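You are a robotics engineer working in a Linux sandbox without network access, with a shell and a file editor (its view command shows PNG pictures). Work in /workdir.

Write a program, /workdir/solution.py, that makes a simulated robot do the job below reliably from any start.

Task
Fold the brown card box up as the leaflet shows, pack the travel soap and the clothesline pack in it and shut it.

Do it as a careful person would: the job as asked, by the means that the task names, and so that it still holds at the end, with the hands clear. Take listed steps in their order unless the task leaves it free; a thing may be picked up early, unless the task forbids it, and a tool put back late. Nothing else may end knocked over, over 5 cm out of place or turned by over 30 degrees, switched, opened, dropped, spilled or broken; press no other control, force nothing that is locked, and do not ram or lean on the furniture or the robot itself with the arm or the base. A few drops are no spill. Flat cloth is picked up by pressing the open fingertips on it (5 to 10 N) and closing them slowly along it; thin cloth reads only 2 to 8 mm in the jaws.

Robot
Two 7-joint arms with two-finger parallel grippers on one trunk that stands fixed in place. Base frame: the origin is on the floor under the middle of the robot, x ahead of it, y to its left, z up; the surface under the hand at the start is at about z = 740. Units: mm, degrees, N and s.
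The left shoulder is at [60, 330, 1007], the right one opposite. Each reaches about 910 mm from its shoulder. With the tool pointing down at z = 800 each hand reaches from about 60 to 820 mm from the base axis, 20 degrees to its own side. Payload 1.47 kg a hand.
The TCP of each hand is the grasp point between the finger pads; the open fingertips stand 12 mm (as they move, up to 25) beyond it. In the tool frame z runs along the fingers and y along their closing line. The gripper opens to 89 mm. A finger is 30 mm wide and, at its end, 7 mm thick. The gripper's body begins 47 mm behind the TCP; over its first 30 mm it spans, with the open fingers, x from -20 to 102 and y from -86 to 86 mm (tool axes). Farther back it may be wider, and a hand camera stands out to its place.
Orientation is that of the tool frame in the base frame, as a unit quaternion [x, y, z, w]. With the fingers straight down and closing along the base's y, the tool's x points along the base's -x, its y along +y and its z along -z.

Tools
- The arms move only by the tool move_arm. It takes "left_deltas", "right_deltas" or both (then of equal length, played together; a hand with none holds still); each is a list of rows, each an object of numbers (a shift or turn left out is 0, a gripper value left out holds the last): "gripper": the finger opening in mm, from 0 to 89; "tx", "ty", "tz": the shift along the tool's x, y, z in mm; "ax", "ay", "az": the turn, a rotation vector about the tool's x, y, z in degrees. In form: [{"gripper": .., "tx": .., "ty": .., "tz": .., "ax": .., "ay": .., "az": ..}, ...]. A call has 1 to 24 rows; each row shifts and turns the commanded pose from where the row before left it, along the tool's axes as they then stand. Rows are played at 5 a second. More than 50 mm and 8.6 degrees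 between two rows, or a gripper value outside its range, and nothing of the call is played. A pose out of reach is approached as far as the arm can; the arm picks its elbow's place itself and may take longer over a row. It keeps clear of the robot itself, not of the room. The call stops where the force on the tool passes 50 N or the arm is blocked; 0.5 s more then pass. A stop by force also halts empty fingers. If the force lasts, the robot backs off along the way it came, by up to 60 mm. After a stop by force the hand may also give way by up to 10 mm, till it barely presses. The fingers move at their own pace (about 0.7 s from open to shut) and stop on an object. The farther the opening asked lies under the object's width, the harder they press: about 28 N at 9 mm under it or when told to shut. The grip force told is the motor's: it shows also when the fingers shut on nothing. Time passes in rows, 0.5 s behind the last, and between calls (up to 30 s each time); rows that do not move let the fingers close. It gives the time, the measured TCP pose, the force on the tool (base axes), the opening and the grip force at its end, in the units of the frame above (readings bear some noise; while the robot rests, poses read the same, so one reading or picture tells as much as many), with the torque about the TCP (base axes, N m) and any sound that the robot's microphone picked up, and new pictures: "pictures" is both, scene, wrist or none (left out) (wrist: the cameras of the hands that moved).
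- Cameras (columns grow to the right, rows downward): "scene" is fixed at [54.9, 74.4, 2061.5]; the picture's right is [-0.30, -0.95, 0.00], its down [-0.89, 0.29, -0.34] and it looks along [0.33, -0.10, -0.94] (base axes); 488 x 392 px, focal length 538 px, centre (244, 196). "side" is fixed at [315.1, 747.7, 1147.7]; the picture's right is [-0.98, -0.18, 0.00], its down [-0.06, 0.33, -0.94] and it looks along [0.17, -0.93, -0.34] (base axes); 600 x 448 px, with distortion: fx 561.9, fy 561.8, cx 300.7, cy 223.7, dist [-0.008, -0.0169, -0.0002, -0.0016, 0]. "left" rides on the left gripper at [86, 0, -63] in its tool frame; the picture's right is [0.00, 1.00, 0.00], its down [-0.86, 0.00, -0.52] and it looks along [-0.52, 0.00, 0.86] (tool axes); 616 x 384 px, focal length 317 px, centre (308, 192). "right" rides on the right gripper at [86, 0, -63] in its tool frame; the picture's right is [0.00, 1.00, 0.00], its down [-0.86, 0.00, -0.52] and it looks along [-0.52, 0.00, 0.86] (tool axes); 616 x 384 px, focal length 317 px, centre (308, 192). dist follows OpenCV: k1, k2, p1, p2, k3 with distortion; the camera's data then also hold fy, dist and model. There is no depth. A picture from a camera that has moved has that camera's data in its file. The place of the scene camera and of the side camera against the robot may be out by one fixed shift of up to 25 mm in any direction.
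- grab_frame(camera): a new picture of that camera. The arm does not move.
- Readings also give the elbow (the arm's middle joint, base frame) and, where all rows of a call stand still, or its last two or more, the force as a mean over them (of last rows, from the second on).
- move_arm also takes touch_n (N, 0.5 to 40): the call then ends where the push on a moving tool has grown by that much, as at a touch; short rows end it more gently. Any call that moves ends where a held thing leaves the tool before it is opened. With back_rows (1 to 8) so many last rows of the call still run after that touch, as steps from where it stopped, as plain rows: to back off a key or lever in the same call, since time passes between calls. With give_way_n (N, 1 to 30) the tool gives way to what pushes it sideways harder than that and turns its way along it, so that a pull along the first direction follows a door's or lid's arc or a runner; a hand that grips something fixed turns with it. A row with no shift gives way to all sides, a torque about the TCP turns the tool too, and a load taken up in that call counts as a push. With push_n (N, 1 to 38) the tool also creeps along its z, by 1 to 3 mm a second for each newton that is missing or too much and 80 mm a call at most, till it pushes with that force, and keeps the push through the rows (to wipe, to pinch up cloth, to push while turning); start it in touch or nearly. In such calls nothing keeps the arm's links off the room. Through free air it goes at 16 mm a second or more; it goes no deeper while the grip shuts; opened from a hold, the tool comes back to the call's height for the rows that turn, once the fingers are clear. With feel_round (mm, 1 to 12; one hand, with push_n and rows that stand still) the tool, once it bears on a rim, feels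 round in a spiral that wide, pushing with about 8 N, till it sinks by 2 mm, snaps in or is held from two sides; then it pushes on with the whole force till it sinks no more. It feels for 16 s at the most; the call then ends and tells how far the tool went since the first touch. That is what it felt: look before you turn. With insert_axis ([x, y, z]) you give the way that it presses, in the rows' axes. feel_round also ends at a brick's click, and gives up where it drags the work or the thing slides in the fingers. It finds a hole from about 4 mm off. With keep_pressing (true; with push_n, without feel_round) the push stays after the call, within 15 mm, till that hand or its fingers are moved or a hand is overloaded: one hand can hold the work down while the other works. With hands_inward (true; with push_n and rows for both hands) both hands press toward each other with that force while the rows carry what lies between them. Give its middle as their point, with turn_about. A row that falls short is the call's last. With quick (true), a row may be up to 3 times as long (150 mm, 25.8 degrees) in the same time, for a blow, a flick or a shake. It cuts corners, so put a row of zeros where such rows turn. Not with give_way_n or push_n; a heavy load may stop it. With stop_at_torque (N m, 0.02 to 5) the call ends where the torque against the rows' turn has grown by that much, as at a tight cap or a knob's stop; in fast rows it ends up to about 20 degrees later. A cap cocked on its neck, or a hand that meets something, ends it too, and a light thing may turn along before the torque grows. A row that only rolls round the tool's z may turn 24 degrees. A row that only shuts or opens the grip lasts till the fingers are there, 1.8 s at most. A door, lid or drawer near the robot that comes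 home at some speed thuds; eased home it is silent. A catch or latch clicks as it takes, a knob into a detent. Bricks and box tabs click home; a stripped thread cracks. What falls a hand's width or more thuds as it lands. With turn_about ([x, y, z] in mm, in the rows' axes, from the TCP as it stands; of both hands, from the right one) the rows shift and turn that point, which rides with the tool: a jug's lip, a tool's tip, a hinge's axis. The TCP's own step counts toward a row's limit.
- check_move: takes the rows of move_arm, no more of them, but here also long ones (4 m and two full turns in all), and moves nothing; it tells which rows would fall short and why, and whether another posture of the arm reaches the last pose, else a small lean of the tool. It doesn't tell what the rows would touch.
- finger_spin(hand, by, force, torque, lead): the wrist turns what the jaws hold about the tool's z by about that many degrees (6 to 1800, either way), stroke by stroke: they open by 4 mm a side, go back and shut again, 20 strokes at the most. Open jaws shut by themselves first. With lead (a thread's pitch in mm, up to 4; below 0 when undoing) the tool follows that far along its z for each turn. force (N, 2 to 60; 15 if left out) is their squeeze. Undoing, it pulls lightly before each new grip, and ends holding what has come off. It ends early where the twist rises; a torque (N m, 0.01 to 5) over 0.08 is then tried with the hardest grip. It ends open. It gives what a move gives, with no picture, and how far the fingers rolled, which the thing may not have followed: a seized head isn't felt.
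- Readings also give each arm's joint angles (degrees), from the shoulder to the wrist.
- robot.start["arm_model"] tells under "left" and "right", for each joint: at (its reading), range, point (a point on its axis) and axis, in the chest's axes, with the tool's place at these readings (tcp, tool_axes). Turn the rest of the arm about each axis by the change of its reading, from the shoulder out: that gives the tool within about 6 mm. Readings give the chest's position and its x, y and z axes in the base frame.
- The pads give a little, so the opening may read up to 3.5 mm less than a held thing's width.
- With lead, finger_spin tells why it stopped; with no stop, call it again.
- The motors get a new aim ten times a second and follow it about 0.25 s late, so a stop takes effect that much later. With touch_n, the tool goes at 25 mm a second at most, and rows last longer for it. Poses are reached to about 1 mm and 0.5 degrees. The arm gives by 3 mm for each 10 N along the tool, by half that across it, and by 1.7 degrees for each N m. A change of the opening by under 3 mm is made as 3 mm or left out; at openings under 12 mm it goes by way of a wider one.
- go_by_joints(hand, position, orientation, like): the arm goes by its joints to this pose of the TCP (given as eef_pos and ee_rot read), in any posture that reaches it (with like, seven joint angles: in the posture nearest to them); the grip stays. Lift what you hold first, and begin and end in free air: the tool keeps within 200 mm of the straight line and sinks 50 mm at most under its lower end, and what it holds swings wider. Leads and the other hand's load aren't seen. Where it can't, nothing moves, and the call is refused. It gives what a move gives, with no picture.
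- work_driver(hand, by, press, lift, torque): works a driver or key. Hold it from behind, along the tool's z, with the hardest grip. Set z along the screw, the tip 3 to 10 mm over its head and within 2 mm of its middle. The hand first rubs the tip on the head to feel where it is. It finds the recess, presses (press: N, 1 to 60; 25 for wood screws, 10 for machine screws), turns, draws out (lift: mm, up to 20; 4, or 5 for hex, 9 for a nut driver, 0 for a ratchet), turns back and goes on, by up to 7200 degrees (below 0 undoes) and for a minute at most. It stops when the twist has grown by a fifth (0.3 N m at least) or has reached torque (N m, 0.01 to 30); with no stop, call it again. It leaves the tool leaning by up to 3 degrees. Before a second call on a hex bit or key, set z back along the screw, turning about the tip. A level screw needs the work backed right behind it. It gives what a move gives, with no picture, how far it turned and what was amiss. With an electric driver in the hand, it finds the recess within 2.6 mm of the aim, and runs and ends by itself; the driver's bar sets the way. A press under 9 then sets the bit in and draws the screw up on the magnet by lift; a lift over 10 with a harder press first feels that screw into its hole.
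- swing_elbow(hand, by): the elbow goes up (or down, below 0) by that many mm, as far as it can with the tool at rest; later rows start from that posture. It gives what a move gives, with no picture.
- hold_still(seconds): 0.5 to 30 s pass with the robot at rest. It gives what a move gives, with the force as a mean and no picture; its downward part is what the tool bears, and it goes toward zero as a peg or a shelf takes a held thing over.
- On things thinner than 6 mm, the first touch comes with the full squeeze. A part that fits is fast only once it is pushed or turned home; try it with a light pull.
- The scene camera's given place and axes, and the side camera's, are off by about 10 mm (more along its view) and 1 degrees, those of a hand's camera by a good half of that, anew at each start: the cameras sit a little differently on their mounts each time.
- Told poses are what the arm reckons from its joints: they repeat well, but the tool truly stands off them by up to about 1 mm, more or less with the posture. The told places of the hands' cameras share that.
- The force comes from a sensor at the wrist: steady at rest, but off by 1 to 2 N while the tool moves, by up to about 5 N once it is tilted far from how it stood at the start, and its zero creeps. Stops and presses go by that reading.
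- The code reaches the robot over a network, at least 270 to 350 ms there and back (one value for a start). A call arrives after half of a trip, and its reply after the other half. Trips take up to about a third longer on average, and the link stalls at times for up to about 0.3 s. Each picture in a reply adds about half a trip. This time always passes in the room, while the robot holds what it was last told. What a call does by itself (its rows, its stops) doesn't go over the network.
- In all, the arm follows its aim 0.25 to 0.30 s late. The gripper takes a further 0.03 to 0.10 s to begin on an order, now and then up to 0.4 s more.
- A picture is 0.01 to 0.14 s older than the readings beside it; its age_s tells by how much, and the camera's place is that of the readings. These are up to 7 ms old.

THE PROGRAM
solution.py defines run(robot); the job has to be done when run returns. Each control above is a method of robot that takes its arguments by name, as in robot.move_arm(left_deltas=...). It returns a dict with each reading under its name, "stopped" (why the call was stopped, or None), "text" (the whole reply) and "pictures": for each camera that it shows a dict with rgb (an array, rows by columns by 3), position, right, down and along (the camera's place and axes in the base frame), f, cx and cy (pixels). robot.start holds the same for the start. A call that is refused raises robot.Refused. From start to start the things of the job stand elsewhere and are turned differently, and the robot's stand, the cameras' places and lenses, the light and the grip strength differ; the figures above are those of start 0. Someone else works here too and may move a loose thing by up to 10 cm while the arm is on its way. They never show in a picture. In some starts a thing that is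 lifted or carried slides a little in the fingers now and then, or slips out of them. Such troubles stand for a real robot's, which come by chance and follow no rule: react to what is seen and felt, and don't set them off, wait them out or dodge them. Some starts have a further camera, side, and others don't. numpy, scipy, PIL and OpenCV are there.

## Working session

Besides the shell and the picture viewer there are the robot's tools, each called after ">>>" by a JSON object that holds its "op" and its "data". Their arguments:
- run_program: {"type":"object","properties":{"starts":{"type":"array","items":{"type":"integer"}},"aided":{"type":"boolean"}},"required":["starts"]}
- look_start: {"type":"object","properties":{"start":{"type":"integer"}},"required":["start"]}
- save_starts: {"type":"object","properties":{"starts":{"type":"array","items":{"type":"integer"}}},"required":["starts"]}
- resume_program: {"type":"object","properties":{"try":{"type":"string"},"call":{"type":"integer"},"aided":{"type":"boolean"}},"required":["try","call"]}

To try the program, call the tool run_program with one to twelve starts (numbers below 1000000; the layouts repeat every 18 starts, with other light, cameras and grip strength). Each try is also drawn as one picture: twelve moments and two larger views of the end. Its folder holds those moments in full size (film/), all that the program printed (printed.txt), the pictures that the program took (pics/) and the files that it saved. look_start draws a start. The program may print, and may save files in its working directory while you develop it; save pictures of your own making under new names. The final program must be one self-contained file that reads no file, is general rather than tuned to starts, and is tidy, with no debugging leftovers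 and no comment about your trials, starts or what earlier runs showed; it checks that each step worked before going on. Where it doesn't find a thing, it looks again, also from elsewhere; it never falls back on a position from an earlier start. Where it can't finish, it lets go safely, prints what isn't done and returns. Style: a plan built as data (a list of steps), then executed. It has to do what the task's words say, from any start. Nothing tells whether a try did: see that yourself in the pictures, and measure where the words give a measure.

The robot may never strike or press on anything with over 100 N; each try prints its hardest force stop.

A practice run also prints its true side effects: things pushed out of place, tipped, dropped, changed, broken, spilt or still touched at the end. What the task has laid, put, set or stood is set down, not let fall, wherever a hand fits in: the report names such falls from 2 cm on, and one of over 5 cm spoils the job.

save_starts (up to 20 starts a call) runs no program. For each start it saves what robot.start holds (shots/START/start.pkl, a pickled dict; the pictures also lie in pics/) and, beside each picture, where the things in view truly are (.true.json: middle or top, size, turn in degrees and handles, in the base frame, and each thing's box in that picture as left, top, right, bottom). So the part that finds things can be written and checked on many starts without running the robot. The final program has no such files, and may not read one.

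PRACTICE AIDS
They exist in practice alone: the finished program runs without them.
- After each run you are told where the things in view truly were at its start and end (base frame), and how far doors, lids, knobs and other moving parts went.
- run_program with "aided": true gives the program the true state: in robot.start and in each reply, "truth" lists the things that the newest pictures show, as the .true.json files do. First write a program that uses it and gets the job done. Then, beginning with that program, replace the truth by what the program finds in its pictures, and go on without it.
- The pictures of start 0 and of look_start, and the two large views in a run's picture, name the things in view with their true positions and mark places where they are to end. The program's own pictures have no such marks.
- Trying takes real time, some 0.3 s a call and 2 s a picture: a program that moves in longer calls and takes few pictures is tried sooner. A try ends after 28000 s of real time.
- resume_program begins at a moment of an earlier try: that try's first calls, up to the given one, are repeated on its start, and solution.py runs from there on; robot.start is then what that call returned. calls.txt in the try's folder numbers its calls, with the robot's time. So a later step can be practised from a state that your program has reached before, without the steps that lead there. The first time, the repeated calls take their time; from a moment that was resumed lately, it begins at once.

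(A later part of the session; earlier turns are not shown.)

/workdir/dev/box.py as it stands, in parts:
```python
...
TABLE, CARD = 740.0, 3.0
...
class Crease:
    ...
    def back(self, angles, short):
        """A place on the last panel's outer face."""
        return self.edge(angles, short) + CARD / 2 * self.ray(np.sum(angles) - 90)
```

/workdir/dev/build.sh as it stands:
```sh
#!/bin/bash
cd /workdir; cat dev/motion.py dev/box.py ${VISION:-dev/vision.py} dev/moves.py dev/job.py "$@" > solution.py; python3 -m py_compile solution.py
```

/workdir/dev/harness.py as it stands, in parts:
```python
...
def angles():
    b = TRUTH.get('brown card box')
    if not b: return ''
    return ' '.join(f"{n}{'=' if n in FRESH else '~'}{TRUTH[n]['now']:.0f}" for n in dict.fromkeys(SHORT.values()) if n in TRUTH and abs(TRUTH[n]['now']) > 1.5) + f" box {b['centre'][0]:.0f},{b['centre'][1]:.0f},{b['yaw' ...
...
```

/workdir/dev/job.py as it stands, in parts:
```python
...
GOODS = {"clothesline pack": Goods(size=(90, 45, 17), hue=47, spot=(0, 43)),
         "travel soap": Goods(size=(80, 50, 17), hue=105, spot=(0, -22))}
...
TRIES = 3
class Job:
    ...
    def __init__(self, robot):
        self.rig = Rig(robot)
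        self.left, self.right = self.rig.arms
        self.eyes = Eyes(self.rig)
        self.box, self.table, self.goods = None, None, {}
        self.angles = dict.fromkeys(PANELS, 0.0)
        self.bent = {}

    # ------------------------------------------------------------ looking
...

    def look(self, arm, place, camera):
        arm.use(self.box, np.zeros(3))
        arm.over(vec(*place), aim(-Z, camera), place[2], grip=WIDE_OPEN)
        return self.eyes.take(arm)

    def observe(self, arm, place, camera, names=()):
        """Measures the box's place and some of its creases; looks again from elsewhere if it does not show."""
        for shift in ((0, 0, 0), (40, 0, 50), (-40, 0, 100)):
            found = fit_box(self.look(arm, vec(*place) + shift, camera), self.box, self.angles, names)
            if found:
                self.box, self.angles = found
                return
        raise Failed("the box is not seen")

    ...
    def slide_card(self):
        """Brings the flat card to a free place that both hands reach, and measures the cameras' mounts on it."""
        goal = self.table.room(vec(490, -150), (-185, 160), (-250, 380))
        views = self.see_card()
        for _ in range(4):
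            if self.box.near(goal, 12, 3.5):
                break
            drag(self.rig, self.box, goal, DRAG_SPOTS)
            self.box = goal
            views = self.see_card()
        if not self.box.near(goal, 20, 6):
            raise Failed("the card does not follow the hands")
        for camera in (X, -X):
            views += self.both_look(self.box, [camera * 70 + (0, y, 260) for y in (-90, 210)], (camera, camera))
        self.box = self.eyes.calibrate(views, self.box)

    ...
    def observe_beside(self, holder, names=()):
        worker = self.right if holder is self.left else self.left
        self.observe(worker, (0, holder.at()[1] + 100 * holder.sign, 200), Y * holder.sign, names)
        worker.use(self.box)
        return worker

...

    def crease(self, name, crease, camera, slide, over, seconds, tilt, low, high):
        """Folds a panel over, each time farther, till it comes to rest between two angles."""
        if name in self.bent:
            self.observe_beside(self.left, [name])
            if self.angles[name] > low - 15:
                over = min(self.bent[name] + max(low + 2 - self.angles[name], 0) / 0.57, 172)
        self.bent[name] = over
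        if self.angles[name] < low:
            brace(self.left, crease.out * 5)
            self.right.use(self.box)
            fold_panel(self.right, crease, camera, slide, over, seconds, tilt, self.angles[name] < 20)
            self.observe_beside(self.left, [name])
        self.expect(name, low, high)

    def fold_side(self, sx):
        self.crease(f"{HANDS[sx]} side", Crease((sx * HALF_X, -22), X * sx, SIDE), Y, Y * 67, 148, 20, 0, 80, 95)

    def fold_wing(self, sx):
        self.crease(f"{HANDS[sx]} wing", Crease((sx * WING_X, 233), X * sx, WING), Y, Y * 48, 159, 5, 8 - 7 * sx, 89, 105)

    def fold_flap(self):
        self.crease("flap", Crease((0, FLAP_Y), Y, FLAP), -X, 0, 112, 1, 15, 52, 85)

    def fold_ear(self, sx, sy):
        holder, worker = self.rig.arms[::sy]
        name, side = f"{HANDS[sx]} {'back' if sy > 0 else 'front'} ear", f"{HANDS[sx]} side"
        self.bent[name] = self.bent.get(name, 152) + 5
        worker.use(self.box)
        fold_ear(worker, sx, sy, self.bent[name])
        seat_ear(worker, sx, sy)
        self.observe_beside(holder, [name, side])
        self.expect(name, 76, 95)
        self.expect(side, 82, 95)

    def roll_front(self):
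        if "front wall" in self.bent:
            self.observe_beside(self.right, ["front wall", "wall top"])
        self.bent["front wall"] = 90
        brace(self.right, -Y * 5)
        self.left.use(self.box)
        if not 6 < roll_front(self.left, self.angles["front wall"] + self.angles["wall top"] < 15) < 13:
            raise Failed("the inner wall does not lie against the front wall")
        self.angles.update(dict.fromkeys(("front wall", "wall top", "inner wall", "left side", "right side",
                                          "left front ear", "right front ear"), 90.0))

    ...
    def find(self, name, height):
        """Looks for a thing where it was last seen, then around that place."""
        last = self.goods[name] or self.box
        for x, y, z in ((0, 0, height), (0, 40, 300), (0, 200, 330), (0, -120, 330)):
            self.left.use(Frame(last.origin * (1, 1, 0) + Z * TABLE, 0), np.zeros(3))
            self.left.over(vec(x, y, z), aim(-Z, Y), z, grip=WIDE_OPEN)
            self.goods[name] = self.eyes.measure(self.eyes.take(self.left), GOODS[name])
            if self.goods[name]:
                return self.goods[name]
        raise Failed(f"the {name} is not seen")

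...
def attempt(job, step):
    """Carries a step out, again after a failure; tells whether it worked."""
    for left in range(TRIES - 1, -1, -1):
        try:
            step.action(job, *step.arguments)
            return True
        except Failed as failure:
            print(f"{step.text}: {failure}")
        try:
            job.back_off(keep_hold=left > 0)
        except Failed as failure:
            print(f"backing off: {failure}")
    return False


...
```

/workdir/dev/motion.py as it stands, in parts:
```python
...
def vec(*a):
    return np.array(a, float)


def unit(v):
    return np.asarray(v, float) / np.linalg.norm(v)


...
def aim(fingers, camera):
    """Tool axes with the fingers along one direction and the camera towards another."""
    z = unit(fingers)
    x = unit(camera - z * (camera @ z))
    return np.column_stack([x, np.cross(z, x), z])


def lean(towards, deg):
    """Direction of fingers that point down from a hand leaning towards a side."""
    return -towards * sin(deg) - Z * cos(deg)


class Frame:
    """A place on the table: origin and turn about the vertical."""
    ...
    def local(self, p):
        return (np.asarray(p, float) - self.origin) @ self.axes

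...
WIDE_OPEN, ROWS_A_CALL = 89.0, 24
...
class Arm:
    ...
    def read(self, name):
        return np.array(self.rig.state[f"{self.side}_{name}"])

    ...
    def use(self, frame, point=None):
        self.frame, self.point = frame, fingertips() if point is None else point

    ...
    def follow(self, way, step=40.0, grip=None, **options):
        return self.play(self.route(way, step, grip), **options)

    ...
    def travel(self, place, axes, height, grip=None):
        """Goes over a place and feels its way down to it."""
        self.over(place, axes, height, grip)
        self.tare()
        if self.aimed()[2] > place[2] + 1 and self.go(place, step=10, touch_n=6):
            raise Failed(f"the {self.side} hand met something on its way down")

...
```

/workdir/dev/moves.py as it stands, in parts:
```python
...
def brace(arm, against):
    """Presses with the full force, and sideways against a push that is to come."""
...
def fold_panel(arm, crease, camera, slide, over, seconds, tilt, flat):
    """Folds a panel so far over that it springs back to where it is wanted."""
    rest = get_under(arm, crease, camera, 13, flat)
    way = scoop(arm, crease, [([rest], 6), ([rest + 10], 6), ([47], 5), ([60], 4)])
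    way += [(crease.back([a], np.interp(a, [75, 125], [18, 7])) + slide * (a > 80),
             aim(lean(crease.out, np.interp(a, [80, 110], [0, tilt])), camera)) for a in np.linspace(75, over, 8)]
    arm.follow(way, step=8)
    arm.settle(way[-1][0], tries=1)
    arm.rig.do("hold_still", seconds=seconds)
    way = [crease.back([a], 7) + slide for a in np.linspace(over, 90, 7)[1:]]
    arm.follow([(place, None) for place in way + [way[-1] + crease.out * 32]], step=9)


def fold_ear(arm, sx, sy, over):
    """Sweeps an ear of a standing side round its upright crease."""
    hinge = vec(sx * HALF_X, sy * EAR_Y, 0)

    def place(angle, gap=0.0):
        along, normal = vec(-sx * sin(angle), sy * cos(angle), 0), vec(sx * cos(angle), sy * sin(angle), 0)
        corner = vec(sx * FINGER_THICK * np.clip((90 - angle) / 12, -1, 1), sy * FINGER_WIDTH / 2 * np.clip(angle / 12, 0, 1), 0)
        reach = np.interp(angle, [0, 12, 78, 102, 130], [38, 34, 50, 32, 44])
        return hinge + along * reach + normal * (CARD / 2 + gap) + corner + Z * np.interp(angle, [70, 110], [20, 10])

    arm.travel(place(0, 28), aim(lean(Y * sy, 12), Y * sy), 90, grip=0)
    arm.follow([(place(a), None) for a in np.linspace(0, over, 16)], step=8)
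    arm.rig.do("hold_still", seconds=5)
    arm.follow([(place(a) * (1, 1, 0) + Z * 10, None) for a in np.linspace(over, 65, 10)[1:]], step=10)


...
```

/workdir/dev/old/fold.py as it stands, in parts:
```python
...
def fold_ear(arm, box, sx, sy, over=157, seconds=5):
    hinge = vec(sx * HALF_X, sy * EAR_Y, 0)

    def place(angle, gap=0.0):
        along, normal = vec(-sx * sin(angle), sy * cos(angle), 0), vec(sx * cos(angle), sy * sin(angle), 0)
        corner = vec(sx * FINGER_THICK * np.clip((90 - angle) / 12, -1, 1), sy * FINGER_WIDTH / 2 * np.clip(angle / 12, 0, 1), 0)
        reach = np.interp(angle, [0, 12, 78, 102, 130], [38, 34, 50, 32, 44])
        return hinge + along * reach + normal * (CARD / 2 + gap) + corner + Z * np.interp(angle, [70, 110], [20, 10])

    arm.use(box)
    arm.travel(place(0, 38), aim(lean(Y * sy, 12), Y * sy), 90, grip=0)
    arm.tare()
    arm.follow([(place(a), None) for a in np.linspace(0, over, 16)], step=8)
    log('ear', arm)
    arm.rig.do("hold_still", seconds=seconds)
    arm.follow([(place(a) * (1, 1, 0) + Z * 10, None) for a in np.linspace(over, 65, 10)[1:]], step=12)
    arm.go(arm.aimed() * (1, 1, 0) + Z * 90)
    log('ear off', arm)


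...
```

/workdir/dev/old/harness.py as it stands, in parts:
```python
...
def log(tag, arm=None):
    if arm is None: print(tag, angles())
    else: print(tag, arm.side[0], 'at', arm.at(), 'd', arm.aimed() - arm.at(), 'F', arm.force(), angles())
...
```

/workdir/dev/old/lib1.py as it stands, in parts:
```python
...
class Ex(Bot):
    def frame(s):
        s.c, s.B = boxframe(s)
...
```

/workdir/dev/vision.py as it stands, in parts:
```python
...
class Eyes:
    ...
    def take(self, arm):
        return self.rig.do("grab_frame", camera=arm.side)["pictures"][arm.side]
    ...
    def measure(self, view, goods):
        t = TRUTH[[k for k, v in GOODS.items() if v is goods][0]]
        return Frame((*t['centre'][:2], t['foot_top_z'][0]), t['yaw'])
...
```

>>> {"op": "run_program", "data": {"starts": [15,9,5], "aided": true}}

```text
start 15: the program ran to its end; ended at 91 s after 38 calls; force stops 0; side effects: none; picture: runs/031_start15/film.png
truly, at the start (base frame, mm): brown card box middle [380.0, -285.0, 741.0], turned -180.0 degrees; travel soap middle [364.0, 26.0, 753.0], turned -84.0 degrees; brown card box inside top [380.0, -287.0, 743.0], turned -180.0 degrees; clothesline pack middle [453.0, 35.0, 753.0], turned -84.0 degrees; blue goods tray middle [409.0, 31.0, 746.0], turned -84.0 degrees; brown card box inner wall middle [380.0, -105.0, 741.0], turned to -0.0 degrees (shut 90.0, open 0.0); brown card box wall top middle [380.0, -137.0, 741.0], turned to -0.0 degrees (shut 90.0, open 0.0); brown card box left front ear middle [491.0, -172.0, 741.0], turned to -0.0 degrees (shut 90.0, open 0.0); brown card box front wall middle [380.0, -169.0, 741.0], turned to -0.0 degrees (shut 90.0, open 0.0); brown card box right front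 ear middle [270.0, -173.0, 741.0], turned to -0.0 degrees (shut 90.0, open 0.0); brown card box left side middle [491.0, -285.0, 741.0], turned to -0.0 degrees (shut 90.0, open 0.0); brown card box back wall middle [381.0, -401.0, 741.0], turned to -0.0 degrees (shut 90.0, open 0.0); brown card box lid middle [381.0, -511.0, 741.0], turned to 0.0 degrees (shut 90.0, open 0.0); brown card box left lid wing middle [480.0, -515.0, 741.0], turned to 0.0 degrees (shut 90.0, open 0.0); brown card box left back ear middle [491.0, -398.0, 741.0], turned to 0.0 degrees (shut 90.0, open 0.0); brown card box right side middle [270.0, -285.0, 741.0], turned to -0.0 degrees (shut 90.0, open 0.0)
truly, at the end (base frame, mm): brown card box middle [439.0, -295.0, 741.0], turned -180.0 degrees; travel soap middle [364.0, 26.0, 753.0], turned -84.0 degrees; brown card box inside top [439.0, -297.0, 743.0], turned -180.0 degrees; clothesline pack middle [453.0, 35.0, 753.0], turned -84.0 degrees; brown card box front wall middle [439.0, -179.0, 742.0], turned to 0.0 degrees (shut 90.0, open 0.0); brown card box lid middle [441.0, -521.0, 741.0], turned to 0.0 degrees (shut 90.0, open 0.0); brown card box left lid wing middle [541.0, -524.0, 742.0], turned to 0.1 degrees (shut 90.0, open 0.0); brown card box wall top middle [438.0, -147.0, 742.0], turned to -0.0 degrees (shut 90.0, open 0.0); brown card box left front ear middle [549.0, -182.0, 742.0], turned to 0.0 degrees (shut 90.0, open 0.0); brown card box inner wall middle [438.0, -115.0, 741.0], turned to 0.0 degrees (shut 90.0, open 0.0); brown card box back wall middle [440.0, -411.0, 741.0], turned to -0.0 degrees (shut 90.0, open 0.0); brown card box left side middle [550.0, -294.0, 742.0], turned to 0.0 degrees (shut 90.0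, open 0.0); brown card box left back ear middle [551.0, -407.0, 742.0], turned to 0.0 degrees (shut 90.0, open 0.0); brown card box lid flap middle [442.0, -627.0, 742.0], turned to 0.0 degrees (shut 90.0, open 0.0); brown card box right lid wing middle [341.0, -525.0, 742.0], turned to 0.1 degrees (shut 90.0, open 0.0); brown card box right front ear middle [328.0, -183.0, 742.0], turned to 0.0 degrees (shut 90.0, open 0.0)
truly, parts that move: brown card box inner wall turns from 90 (shut) to 0 (open) degrees: -0 at the start, -0 to -0 on the way, 0 at the end; brown card box wall top turns from 90 (shut) to 0 (open) degrees: -0 at the start, -0 to -0 on the way, -0 at the end; brown card box left front ear turns from 90 (shut) to 0 (open) degrees: -0 at the start, -0 to -0 on the way, 0 at the end; brown card box front wall turns from 90 (shut) to 0 (open) degrees: -0 at the start, -0 to -0 on the way, 0 at the end; brown card box right front ear turns from 90 (shut) to 0 (open) degrees: -0 at the start, -0 to -0 on the way, 0 at the end; brown card box left side turns from 90 (shut) to 0 (open) degrees: -0 at the start, -0 to -0 on the way, 0 at the end; brown card box back wall turns from 90 (shut) to 0 (open) degrees: -0 at the start, -0 to -0 on the way, -0 at the end; brown card box lid turns from 90 (shut) to 0 (open) degrees: 0 at the start, 0 to 0 on the way, 0 at the end
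slide the card into reach of both hands: the arms fell short: out of reach
slide the card into reach of both hands: the arms fell short: out of reach
slide the card into reach of both hands: the arms fell short: out of reach
Not done: slide the card into reach of both hands; hold the floor down with the left hand; fold the right side up; fold the left side up; fold the left back ear in; fold the right back ear in; hold the floor down with the right hand; fold the left front ear in; fold the right front ear in; roll the front wall over the ears; press the inner wall's tabs home; fold the back wall up; hold the lid down with the left hand; fold the lid's right wing; fold the lid's left wing; fold the lid's flap; raise the back wall and the lid; pack the clothesline pack; pack the travel soap; shut the lid

start 9: the program ran to its end; ended at 107 s after 46 calls; force stops 0; side effects: none; picture: runs/031_start9/film.png
truly, at the start (base frame, mm): brown card box middle [603.0, -146.0, 741.0], turned 158.0 degrees; travel soap middle [515.0, 140.0, 753.0], turned -90.0 degrees; brown card box inside top [603.0, -148.0, 743.0], turned 158.0 degrees; clothesline pack middle [605.0, 140.0, 753.0], turned -90.0 degrees; brown card box right back ear middle [458.0, -209.0, 741.0], turned to 0.0 degrees (shut 90.0, open 0.0); brown card box right lid wing middle [424.0, -322.0, 741.0], turned to 0.0 degrees (shut 90.0, open 0.0); brown card box back wall middle [560.0, -254.0, 741.0], turned to -0.0 degrees (shut 90.0, open 0.0); brown card box lid middle [518.0, -356.0, 741.0], turned to 0.0 degrees (shut 90.0, open 0.0); brown card box right side middle [501.0, -105.0, 741.0], turned to -0.0 degrees (shut 90.0, open 0.0); brown card box lid flap middle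 [478.0, -454.0, 741.0], turned to 0.0 degrees (shut 90.0, open 0.0); brown card box left lid wing middle [609.0, -397.0, 741.0], turned to 0.0 degrees (shut 90.0, open 0.0); brown card box left back ear middle [663.0, -292.0, 741.0], turned to 0.0 degrees (shut 90.0, open 0.0); brown card box left side middle [706.0, -188.0, 741.0], turned to -0.0 degrees (shut 90.0, open 0.0); brown card box right front ear middle [543.0, 0.0, 741.0], turned to -0.0 degrees (shut 90.0, open 0.0); blue goods tray middle [560.0, 140.0, 746.0], turned -90.0 degrees; brown card box front wall middle [647.0, -39.0, 741.0], turned to -0.0 degrees (shut 90.0, open 0.0)
truly, at the end (base frame, mm): brown card box middle [558.0, -174.0, 742.0], turned 178.0 degrees; travel soap middle [515.0, 140.0, 753.0], turned -90.0 degrees; brown card box inside top [558.0, -176.0, 743.0], turned 178.0 degrees; clothesline pack middle [605.0, 140.0, 753.0], turned -90.0 degrees; brown card box front wall middle [563.0, -59.0, 742.0], turned to 0.0 degrees (shut 90.0, open 0.0); brown card box lid middle [549.0, -400.0, 741.0], turned to 0.0 degrees (shut 90.0, open 0.0); brown card box left lid wing middle [648.0, -408.0, 742.0], turned to 0.1 degrees (shut 90.0, open 0.0); brown card box wall top middle [564.0, -26.0, 742.0], turned to -0.0 degrees (shut 90.0, open 0.0); brown card box left front ear middle [673.0, -66.0, 742.0], turned to 0.0 degrees (shut 90.0, open 0.0); brown card box inner wall middle [565.0, 6.0, 741.0], turned to 0.0 degrees (shut 90.0, open 0.0); brown card box back wall middle [553.0, -290.0, 741.0], turned to -0.0 degrees (shut 90.0, open 0.0); brown card box left side middle [668.0, -179.0, 742.0], turned to 0.0 degrees (shut 90.0, open 0.0); brown card box left back ear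 middle [664.0, -291.0, 742.0], turned to 0.0 degrees (shut 90.0, open 0.0); brown card box lid flap middle [544.0, -506.0, 742.0], turned to 0.0 degrees (shut 90.0, open 0.0); brown card box right lid wing middle [449.0, -400.0, 742.0], turned to 0.1 degrees (shut 90.0, open 0.0); brown card box right front ear middle [452.0, -57.0, 742.0], turned to 0.0 degrees (shut 90.0, open 0.0)
truly, parts that move: brown card box right back ear turns from 90 (shut) to 0 (open) degrees: 0 at the start, 0 to 0 on the way, 0 at the end; brown card box right lid wing turns from 90 (shut) to 0 (open) degrees: 0 at the start, 0 to 0.1 on the way, 0.1 at the end; brown card box back wall turns from 90 (shut) to 0 (open) degrees: -0 at the start, -0 to -0 on the way, -0 at the end; brown card box lid turns from 90 (shut) to 0 (open) degrees: 0 at the start, 0 to 0 on the way, 0 at the end; brown card box right side turns from 90 (shut) to 0 (open) degrees: -0 at the start, -0 to -0 on the way, 0 at the end; brown card box lid flap turns from 90 (shut) to 0 (open) degrees: 0 at the start, 0 to 0 on the way, 0 at the end; brown card box left lid wing turns from 90 (shut) to 0 (open) degrees: 0 at the start, 0 to 0.1 on the way, 0.1 at the end; brown card box left back ear turns from 90 (shut) to 0 (open) degrees: 0 at the start, 0 to 0 on the way, 0 at the end
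slide the card into reach of both hands: the arms fell short: out of reach
slide the card into reach of both hands: the arms fell short: out of reach
slide the card into reach of both hands: the arms fell short: out of reach
Not done: slide the card into reach of both hands; hold the floor down with the left hand; fold the right side up; fold the left side up; fold the left back ear in; fold the right back ear in; hold the floor down with the right hand; fold the left front ear in; fold the right front ear in; roll the front wall over the ears; press the inner wall's tabs home; fold the back wall up; hold the lid down with the left hand; fold the lid's right wing; fold the lid's left wing; fold the lid's flap; raise the back wall and the lid; pack the clothesline pack; pack the travel soap; shut the lid

start 5: the program ran to its end; ended at 283 s after 105 calls; force stops 0; side effects: none; picture: runs/031_start5/film.png
truly, at the start (base frame, mm): brown card box middle [388.0, -125.0, 741.0], turned -169.0 degrees; travel soap middle [365.0, 240.0, 753.0], turned -90.0 degrees; brown card box inside top [389.0, -127.0, 743.0], turned -169.0 degrees; clothesline pack middle [455.0, 240.0, 753.0], turned -90.0 degrees; brown card box right side middle [280.0, -146.0, 741.0], turned to -0.0 degrees (shut 90.0, open 0.0); brown card box front wall middle [367.0, -12.0, 741.0], turned to -0.0 degrees (shut 90.0, open 0.0); brown card box back wall middle [410.0, -239.0, 741.0], turned to -0.0 degrees (shut 90.0, open 0.0); brown card box left side middle [497.0, -105.0, 741.0], turned to -0.0 degrees (shut 90.0, open 0.0); blue goods tray middle [410.0, 240.0, 746.0], turned -90.0 degrees; brown card box wall top middle [361.0, 20.0, 741.0], turned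 to -0.0 degrees (shut 90.0, open 0.0); brown card box right front ear middle [259.0, -35.0, 741.0], turned to -0.0 degrees (shut 90.0, open 0.0); brown card box right back ear middle [301.0, -257.0, 741.0], turned to 0.0 degrees (shut 90.0, open 0.0); brown card box inner wall middle [355.0, 51.0, 741.0], turned to 0.0 degrees (shut 90.0, open 0.0); brown card box left front ear middle [476.0, 6.0, 741.0], turned to -0.0 degrees (shut 90.0, open 0.0); brown card box left back ear middle [518.0, -216.0, 741.0], turned to 0.0 degrees (shut 90.0, open 0.0); brown card box lid middle [430.0, -348.0, 741.0], turned to 0.0 degrees (shut 90.0, open 0.0)
truly, at the end (base frame, mm): brown card box middle [440.0, -148.0, 742.0], turned -178.0 degrees; travel soap middle [365.0, 240.0, 753.0], turned -90.0 degrees; brown card box inside top [440.0, -149.0, 743.0], turned -178.0 degrees; clothesline pack middle [455.0, 240.0, 753.0], turned -90.0 degrees; brown card box left back ear middle [543.0, -253.0, 769.0], turned to -30.8 degrees (shut 90.0, open 0.0); brown card box right side middle [357.0, -151.0, 771.0], turned to 87.1 degrees (shut 90.0, open 0.0); brown card box left side middle [524.0, -145.0, 771.0], turned to 84.5 degrees (shut 90.0, open 0.0); brown card box right front ear middle [347.0, -39.0, 770.0], turned to -13.0 degrees (shut 90.0, open 0.0); brown card box front wall middle [436.0, -32.0, 742.0], turned to 0.0 degrees (shut 90.0, open 0.0); brown card box left front ear middle [539.0, -38.0, 769.0], turned to -38.8 degrees (shut 90.0, open 0.0); brown card box left lid wing middle [548.0, -374.0, 742.0], turned to 0.1 degrees (shut 90.0, open 0.0); brown card box wall top middle [435.0, 0.0, 742.0], turned to -0.1 degrees (shut 90.0, open 0.0); brown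 card box back wall middle [444.0, -263.0, 742.0], turned to -0.0 degrees (shut 90.0, open 0.0); brown card box right back ear middle [355.0, -263.0, 770.0], turned to -12.9 degrees (shut 90.0, open 0.0); brown card box inner wall middle [434.0, 32.0, 742.0], turned to 0.0 degrees (shut 90.0, open 0.0); brown card box lid middle [448.0, -374.0, 741.0], turned to 0.0 degrees (shut 90.0, open 0.0)
truly, parts that move: brown card box right side turns from 90 (shut) to 0 (open) degrees: -0 at the start, -0 to 146.1 on the way, 87.1 at the end; brown card box front wall turns from 90 (shut) to 0 (open) degrees: -0 at the start, -0 to -0 on the way, 0 at the end; brown card box back wall turns from 90 (shut) to 0 (open) degrees: -0 at the start, -0 to -0 on the way, -0 at the end; brown card box left side turns from 90 (shut) to 0 (open) degrees: -0 at the start, -0 to 158 on the way, 84.5 at the end; brown card box wall top turns from 90 (shut) to 0 (open) degrees: -0 at the start, -0.1 to -0 on the way, -0.1 at the end; brown card box right front ear turns from 90 (shut) to 0 (open) degrees: -0 at the start, -27.2 to -0 on the way, -13 at the end; brown card box right back ear turns from 90 (shut) to 0 (open) degrees: 0 at the start, -27.1 to 0 on the way, -12.9 at the end; brown card box inner wall turns from 90 (shut) to 0 (open) degrees: 0 at the start, 0 to 0.1 on the way, 0 at the end
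fold the left side up: the left side stands at 78 degrees
fold the left back ear in: the right hand met something on its way down
fold the left back ear in: the right hand met something on its way down
fold the left back ear in: the right hand met something on its way down
Not done: fold the left back ear in; fold the right back ear in; hold the floor down with the right hand; fold the left front ear in; fold the right front ear in; roll the front wall over the ears; press the inner wall's tabs home; fold the back wall up; hold the lid down with the left hand; fold the lid's right wing; fold the lid's left wing; fold the lid's flap; raise the back wall and the lid; pack the clothesline pack; pack the travel soap; shut the lid
```

```bash
cd /workdir && for d in $(ls -d runs/* | tail -3); do echo $d; cut -c1-200 $d/log.txt | grep -v 'held thing left' | awk '/^##/{last=$0; next} {if(last)print last; last=""; print} END{print last}' | head -30; done
```

```text
runs/031_start15
## slide the card into reach of both hands | call 6 t 9 |  box 380,-285,-180
   >> 22 left hand out of reach, approached as far as the arm can: row 20 (row 20: the arm is stretched; short by 5.0 mm and 4.0 degrees)
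slide the card into reach of both hands: the arms fell short: out of reach
   >> 30 left hand out of reach, approached as far as the arm can: row 20 (row 20: the arm is stretched; short by 5.0 mm and 4.0 degrees)
slide the card into reach of both hands: the arms fell short: out of reach
   >> 38 left hand out of reach, approached as far as the arm can: row 20 (row 20: the arm is stretched; short by 5.0 mm and 4.0 degrees)
slide the card into reach of both hands: the arms fell short: out of reach
Not done: slide the card into reach of both hands; hold the floor down with the left hand; fold the right side up; fold the left side up; fold the left back ear in; fold the right back ear in; hold th
## end | call 38 real 104 |  box 439,-295,-180
runs/031_start5
## fold the left side up | call 60 t 139 | R=87 rb=-13 rf=-13 box 440,-148,-178
fold the left side up: the left side stands at 78 degrees
## fold the left back ear in | call 94 t 250 | R=87 L=94 rb=-13 lb=-39 rf=-13 lf=-39 box 440,-148,-178
   >> 96 stopped in row 6 (right hand): the force on the tool changed by as much as was asked; the commanded pose now lies on the row's line, as far along as the tool got
fold the left back ear in: the right hand met something on its way down
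   >> 99 stopped in row 6 (right hand): the force on the tool changed by as much as was asked; the commanded pose now lies on the row's line, as far along as the tool got
fold the left back ear in: the right hand met something on its way down
   >> 102 stopped in row 6 (right hand): the force on the tool changed by as much as was asked; the commanded pose now lies on the row's line, as far along as the tool got
fold the left back ear in: the right hand met something on its way down
Not done: fold the left back ear in; fold the right back ear in; hold the floor down with the right hand; fold the left front ear in; fold the right front ear in; roll the front wall over the ears; pr
## end | call 105 real 538 | R=87 L=84 rb=-13 lb=-31 rf=-13 lf=-39 box 440,-148,-178
runs/031_start9
## slide the card into reach of both hands | call 6 t 9 |  box 603,-146,158
   >> 30 left hand out of reach, approached as far as the arm can: row 20 (row 20: the arm is stretched; short by 7.0 mm and 8.0 degrees)
slide the card into reach of both hands: the arms fell short: out of reach
   >> 38 left hand out of reach, approached as far as the arm can: row 20 (row 20: the arm is stretched; short by 8.0 mm and 8.0 degrees)
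slide the card into reach of both hands: the arms fell short: out of reach
   >> 46 left hand out of reach, approached as far as the arm can: row 19 (row 19: the arm is stretched; short by 3.0 mm and 2.0 degrees)
slide the card into reach of both hands: the arms fell short: out of reach
Not done: slide the card into reach of both hands; hold the floor down with the left hand; fold the right side up; fold the left side up; fold the left back ear in; fold the right back ear in; hold th
## end | call 46 real 128 |  box 558,-174,178
```

```bash
cd /workdir && awk '/## fold the right side/{p=1} p' runs/031_start5/trace.txt | cut -c1-165 | sed -n '11,62p'
```

```text
45 move  r [137.2 -21.    0.3] d[-5.4 -1.1  1.9] F[ 9.5 -2.   0.2] w0.0 q4=159 q7=122  box 440,-148,-178
46 move  r [137.1 -21.    0.3] d[-6.6 -1.7  1.1] F[12.6  0.3  4.7] w0.0 q4=159 q7=122  box 440,-148,-178
47 move  r [136.5 -21.    5.8] d[-7.3 -2.2  3.5] F[11.4  0.3 -0.8] w0.0 q4=159 q7=122 R=6 box 440,-148,-178
48 move  r [135.2 -20.9  12.8] d[-7.8 -1.9  3.6] F[12.4 -1.6 -0.3] w0.0 q4=158 q7=121 R=13 box 440,-148,-178
49 move  r [132.2 -20.8  21.7] d[-7.8 -2.5  3.6] F[11.9 -0.   0.2] w0.0 q4=158 q7=121 R=22 box 440,-148,-178
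50 move  r [125.4 -20.8  33.4] d[-7.1 -1.9  1.8] F[13.2  1.2  4.2] w0.0 q4=156 q7=121 R=36 box 440,-148,-178
51 move  r [112.5 -20.9  46.2] d[-4.4 -0.3 -1.1] F[11.4 -0.7  9. ] w0.0 q4=154 q7=120 R=54 box 440,-148,-178
52 move  r [155.4 -21.6   3.6] d[ 0.1 -0.4  0.4] F[ 0.1  0.2 -0.5] w0.0 q4=164 q7=128 R=23 box 440,-148,-178
53 move  r [75.6 45.3 44.6] d[-36.6  -0.3 -14.8] F[ 3.3  0.8 -0.3] w0.0 q4=157 q7=111 R=104 box 440,-148,-178
54 move  r [40.3 44.7 32.4] d[-1.2  0.3 -2.6] F[6.7 1.  8. ] w0.0 q4=151 q7=110 R=141 rb=-12 rf=-12 box 440,-148,-178
55 move  r [38.6 44.8 30.2] d[-0.7  0.5 -3. ] F[7.2 0.  9.2] w0.0 q4=151 q7=110 R=144 rb=-20 rf=-20 box 440,-148,-178
56 hold ['seconds'] R=146 rb=-27 rf=-27 box 440,-148,-178
57 move  r [114.7  44.5  52.5] d[ 0.3  0.5 -0. ] F[-0.1  0.2 -0.2] w0.0 q4=164 q7=114 R=87 rb=-13 rf=-13 box 440,-148,-178
58 move  r [122.   44.7 200.7] d[-0.3 -0.2 -0.7] F[ 0.1  0.4 -0.4] w0.0 q4=152 q7=114 R=87 rb=-13 rf=-13 box 440,-148,-178
59 move  r [ -0.5  70.8 199.4] d[0.5 0.3 0.6] F[-0.1  0.4 -0.6] w88.6 q4=134 q7=105 R=87 rb=-13 rf=-13 box 440,-148,-178
60 grab ['camera'] R=87 rb=-13 rf=-13 box 440,-148,-178
# ## fold the left side up | call 60 t 139 | R=87 rb=-13 rf=-13 box 440,-148,-178
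61 move ['push_n', 'keep_pressing', 'insert_axis'] l [ -0.5 -28.9   3.7] d[-0.   0.2  0. ] F[ 0.3 -0.4 34.2] w0.0 q4=114 q7=84 R=87 rb=-13 rf=-13 box 440,-148,-178
62 move ['push_n', 'keep_pressing', 'insert_axis'] l [ -0.5 -28.8   3.6] d[ 0.  -0.1  0. ] F[ 3.5 -1.9 34.2] w0.0 q4=114 q7=85 R=87 rb=-13 rf=-13 box 440,-148,-178
63 move  r [-155.3  -22.8   99.4] d[-0.2  0.8  0.6] F[ 0.   0.3 -0.5] w0.0 q4=98 q7=108 R=87 rb=-13 rf=-13 box 440,-148,-178
64 move ['touch_n'] r [-155.3  -22.4   24.9] d[-0.2  0.4  0.1] F[ 0.1 -0.   0.4] w0.0 q4=100 q7=108 R=87 rb=-13 rf=-13 box 440,-148,-178
65 move  r [-151.2  -22.3    7.3] d[-0.3  0.3  0.7] F[0.  0.1 0.2] w0.0 q4=106 q7=108 R=87 rb=-13 rf=-13 box 440,-148,-178
66 move  r [-149.7  -21.8    0.4] d[ 1.3  0.6 -2.3] F[ 0.1 -0.1  4.1] w0.0 q4=106 q7=108 R=87 rb=-13 rf=-13 box 440,-148,-178
67 move  r [-139.7  -21.3    0.4] d[ 5.9  0.5 -5. ] F[-6.6 -0.1  5.1] w0.0 q4=110 q7=109 R=87 rb=-13 rf=-13 box 440,-148,-178
68 move  r [-139.   -21.     0.4] d[ 8.9  0.3 -6.2] F[-11.6  -1.3   3.8] w0.0 q4=110 q7=109 R=87 rb=-13 rf=-13 box 440,-148,-178
69 move  r [-138.5  -21.1    5.4] d[ 8.8 -0.5 -4.2] F[-13.7  -0.7  -0.2] w0.0 q4=111 q7=110 R=87 L=5 rb=-13 rf=-13 box 440,-148,-178
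70 move  r [-137.6  -21.2   11.9] d[ 9.1 -0.7 -3.6] F[-13.4  -1.   -0.8] w0.0 q4=111 q7=110 R=87 L=12 rb=-13 rf=-13 box 440,-148,-178
71 move  r [-134.6  -21.    21.2] d[ 9.5 -1.1 -4.5] F[-13.7  -0.5   0.9] w0.0 q4=112 q7=110 R=87 L=21 rb=-13 rf=-13 box 440,-148,-178
72 move  r [-127.9  -21.    33.3] d[ 9.3 -1.2 -6.3] F[-13.    0.1   3.9] w0.0 q4=113 q7=110 R=87 L=35 rb=-13 rf=-13 box 440,-148,-178
73 move  r [-115.8  -21.1   46. ] d[ 9.3 -0.7 -7.9] F[-11.1   1.3   7.9] w0.0 q4=116 q7=111 R=87 L=53 rb=-13 rf=-13 box 440,-148,-178
74 move  r [-155.8  -22.2    3. ] d[0.3 0.2 1. ] F[0.4 0.3 0.1] w0.0 q4=101 q7=107 R=87 L=23 rb=-13 rf=-13 box 440,-148,-178
75 move  r [-75.3  44.8  45.3] d[ 36.2   0.2 -15.5] F[-3.1 -0.6 -0.7] w0.0 q4=125 q7=103 R=87 L=107 rb=-13 rf=-13 box 440,-148,-178
76 move  r [-44.   44.8  34.5] d[ 5.   0.2 -4.7] F[-5.   0.8  6.6] w0.0 q4=132 q7=104 R=87 L=139 rb=-13 lb=-8 rf=-13 lf=-8 box 440,-148,-178
77 move  r [-41.   45.   31.1] d[ 6.9  0.2 -6. ] F[-7.6  1.7  8.1] w0.0 q4=134 q7=104 R=87 L=144 rb=-13 lb=-18 rf=-13 lf=-18 box 440,-148,-178
78 hold ['seconds'] R=87 L=147 rb=-13 lb=-28 rf=-13 lf=-28 box 440,-148,-178
79 move  r [-115.7   44.9   50.8] d[0.7 0.1 1.7] F[ 0.2 -0.3  0. ] w0.0 q4=115 q7=101 R=87 L=78 rb=-13 lb=-13 rf=-13 lf=-13 box 440,-148,-178
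80 move  r [-122.1   44.9  200.4] d[-0.6  0.  -0.4] F[-0.  -0.2 -0.1] w0.0 q4=107 q7=102 R=87 L=78 rb=-13 lb=-13 rf=-13 lf=-13 box 440,-148,-178
81 move  r [ -0.3  70.7 200.9] d[ 0.3  0.6 -0.9] F[ 0.4 -0.2  0.1] w88.9 q4=134 q7=105 R=87 L=78 rb=-13 lb=-13 rf=-13 lf=-13 box 440,-148,-178
82 grab ['camera'] R=87 L=78 rb=-13 lb=-13 rf=-13 lf=-13 box 440,-148,-178
# fold the left side up: the left side stands at 78 degrees
83 move  r [  0.5  80.8 199.8] d[-0.5  0.3  0.2] F[ 0.4 -0.1 -0.2] w88.9 q4=135 q7=104 R=87 L=78 rb=-13 lb=-13 rf=-13 lf=-13 box 440,-148,-178
84 grab ['camera'] R=87 L=78 rb=-13 lb=-13 rf=-13 lf=-13 box 440,-148,-178
85 move  r [-155.1  -21.7   99.3] d[-0.4 -0.3  0.7] F[-0.1 -0.2  0. ] w0.0 q4=98 q7=108 R=87 L=78 rb=-13 lb=-13 rf=-13 lf=-13 box 440,-148,-178
86 move ['touch_n'] r [-154.9  -20.5    3.7] d[-0.6 -1.5  0.3] F[ 0.2 -0.   0.1] w0.0 q4=101 q7=108 R=87 L=78 rb=-13 lb=-13 rf=-13 lf=-13 box 440,-148,-178
87 move  r [-71.1  46.3  46.8] d[ 35.5  -1.3 -23. ] F[-1.1 -0.3 -0.3] w0.0 q4=125 q7=104 R=87 L=110 rb=-13 lb=-13 rf=-13 lf=-13 box 440,-148,-178
88 move  r [-39.1  46.   30.8] d[ 3.5 -1.  -6.9] F[-3.2  1.7  9.5] w0.0 q4=133 q7=105 R=87 L=146 rb=-13 lb=-25 rf=-13 lf=-25 box 440,-148,-178
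89 move  r [-36.3  46.   26.1] d[ 4.1 -2.  -9.2] F[-3.   3.4 14.9] w0.0 q4=134 q7=105 R=87 L=151 rb=-13 lb=-42 rf=-13 lf=-42 box 440,-148,-178
90 hold ['seconds'] R=87 L=158 rb=-13 lb=-69 rf=-13 lf=-69 box 440,-148,-178
91 move  r [-114.9   46.    51.8] d[-0.1 -1.   0.7] F[ 0.3 -0.   0.1] w0.0 q4=115 q7=102 R=87 L=94 rb=-13 lb=-39 rf=-13 lf=-39 box 440,-148,-178
92 move  r [-121.8   45.8  200.2] d[-0.1  0.1 -0.2] F[ 0.1 -0.  -0.1] w0.0 q4=107 q7=102 R=87 L=94 rb=-13 lb=-39 rf=-13 lf=-39 box 440,-148,-178
93 move  r [  1.2  80.5 199.7] d[-1.2  0.6  0.3] F[ 0.9  0.3 -0.1] w88.9 q4=135 q7=104 R=87 L=94 rb=-13 lb=-39 rf=-13 lf=-39 box 440,-148,-178
94 grab ['camera'] R=87 L=94 rb=-13 lb=-39 rf=-13 lf=-39 box 440,-148,-178
```

```bash
cd /workdir && python3 - <<'E'
s=open('dev/moves.py').read()
s=s.replace('''    way = [crease.back([a], 7) + slide for a in np.linspace(over, 90, 7)[1:]]
    arm.follow([(place, None) for place in way + [way[-1] + crease.out * 32]], step=9)''','''    way = [crease.back([a], np.interp(a, [95, 125], [4.5, 7])) + slide for a in np.linspace(over, 90, 9)[1:]]
    arm.follow([(place, None) for place in way + [way[-1] + crease.out * 32]], step=7)''')
s=s.replace("arm.travel(place(0, 28)","arm.travel(place(0, 38)")
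open('dev/moves.py','w').write(s)
s=open('dev/job.py').read()
s=s.replace("[camera * 70 + (0, y, 260) for y in (-90, 210)]","[camera * 35 + (0, y, 270) for y in (-150, 190)]")
s=s.replace('''        arm.use(self.box, np.zeros(3))
        arm.over(vec(*place), aim(-Z, camera), place[2], grip=WIDE_OPEN)
        return self.eyes.take(arm)
''','''        """Takes a picture from above a place; a far one is seen with the hand leaning towards its shoulder."""
        arm.use(frame, np.zeros(3))
        home = (frame.local(arm.chain.points[0]) - place) * (1, 1, 0)
        fingers = lean(unit(home), max(np.linalg.norm(home) - 630, 0) / 6)
        place = vec(*place[:2], 0) - fingers * place[2]
        arm.over(place, aim(fingers, camera), place[2], grip=WIDE_OPEN)
        return self.eyes.take(arm)
''').replace("def look(self, arm, place, camera):","def look(self, arm, frame, place, camera):")
s=s.replace("self.look(arm, vec(*place) + shift, camera)","self.look(arm, self.box, vec(*place) + shift, camera)")
s=s.replace('''            self.left.use(Frame(last.origin * (1, 1, 0) + Z * TABLE, 0), np.zeros(3))
            self.left.over(vec(x, y, z), aim(-Z, Y), z, grip=WIDE_OPEN)
            self.goods[name] = self.eyes.measure(self.eyes.take(self.left), GOODS[name])
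''','''            view = self.look(self.left, Frame((*last.origin[:2], TABLE), 0), vec(x, y, z), Y)
            self.goods[name] = self.eyes.measure(view, GOODS[name])
''')
s=s.replace('''        """Folds a panel over, each time farther, till it comes to rest between two angles."""
        if name in self.bent:
            self.observe_beside(self.left, [name])
            if self.angles[name] > low - 15:
                over = min(self.bent[name] + max(low + 2 - self.angles[name], 0) / 0.57, 172)
        self.bent[name] = over
        if self.angles[name] < low:
            brace(self.left, crease.out * 5)
            self.right.use(self.box)
            fold_panel(self.right, crease, camera, slide, over, seconds, tilt, self.angles[name] < 20)
''','''        """Folds a panel over so that it comes to rest between two angles; each further try goes a little farther."""
        if self.tries:
            self.observe_beside(self.left, [name])
        if self.angles[name] < low:
            brace(self.left, crease.out * 5)
            self.right.use(self.box)
            fold_panel(self.right, crease, camera, slide, over + more * self.tries, seconds, tilt, self.angles[name] < 20)
''').replace("over, seconds, tilt, low, high):","over, more, seconds, tilt, low, high):")
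s=s.replace("Y * 67, 148, 20,","Y * 67, 148, 0, 20,").replace("Y * 48, 159, 5,","Y * 48, 159, 4, 5,").replace("-X, 0, 112, 1, 15","-X, 0, 112, 4, 1, 15")
s=s.replace('''        self.bent[name] = self.bent.get(name, 152) + 5
''','').replace("fold_ear(worker, sx, sy, self.bent[name])","fold_ear(worker, sx, sy, 157 + 4 * self.tries)")
s=s.replace('''        if "front wall" in self.bent:
''','''        if self.tries:
''').replace('''        self.bent["front wall"] = 90
''','').replace("        self.bent = {}\n","        self.tries = 0\n")
s=s.replace('''    for left in range(TRIES - 1, -1, -1):
''','''    for job.tries in range(TRIES):
''').replace("keep_hold=left > 0","keep_hold=job.tries < TRIES - 1")
open('dev/job.py','w').write(s)
E
cat > dev/sum.sh <<'E'
#!/bin/bash
# summary of the last N runs: failures and notes with their step, and the end line
cd /workdir; for d in $(ls -d runs/* | tail -${1:-1}); do echo "== $d"; cut -c1-${2:-190} $d/log.txt | grep -v -e 'held thing left' -e '^Not done' -e '^The box is' | awk '/^##/{last=$0; next} {if(last)print last; last=""; print} END{print last}' | head -${3:-24}; done
E
chmod +x dev/sum.sh; dev/build.sh dev/harness.py
```

```text
(no output)
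```

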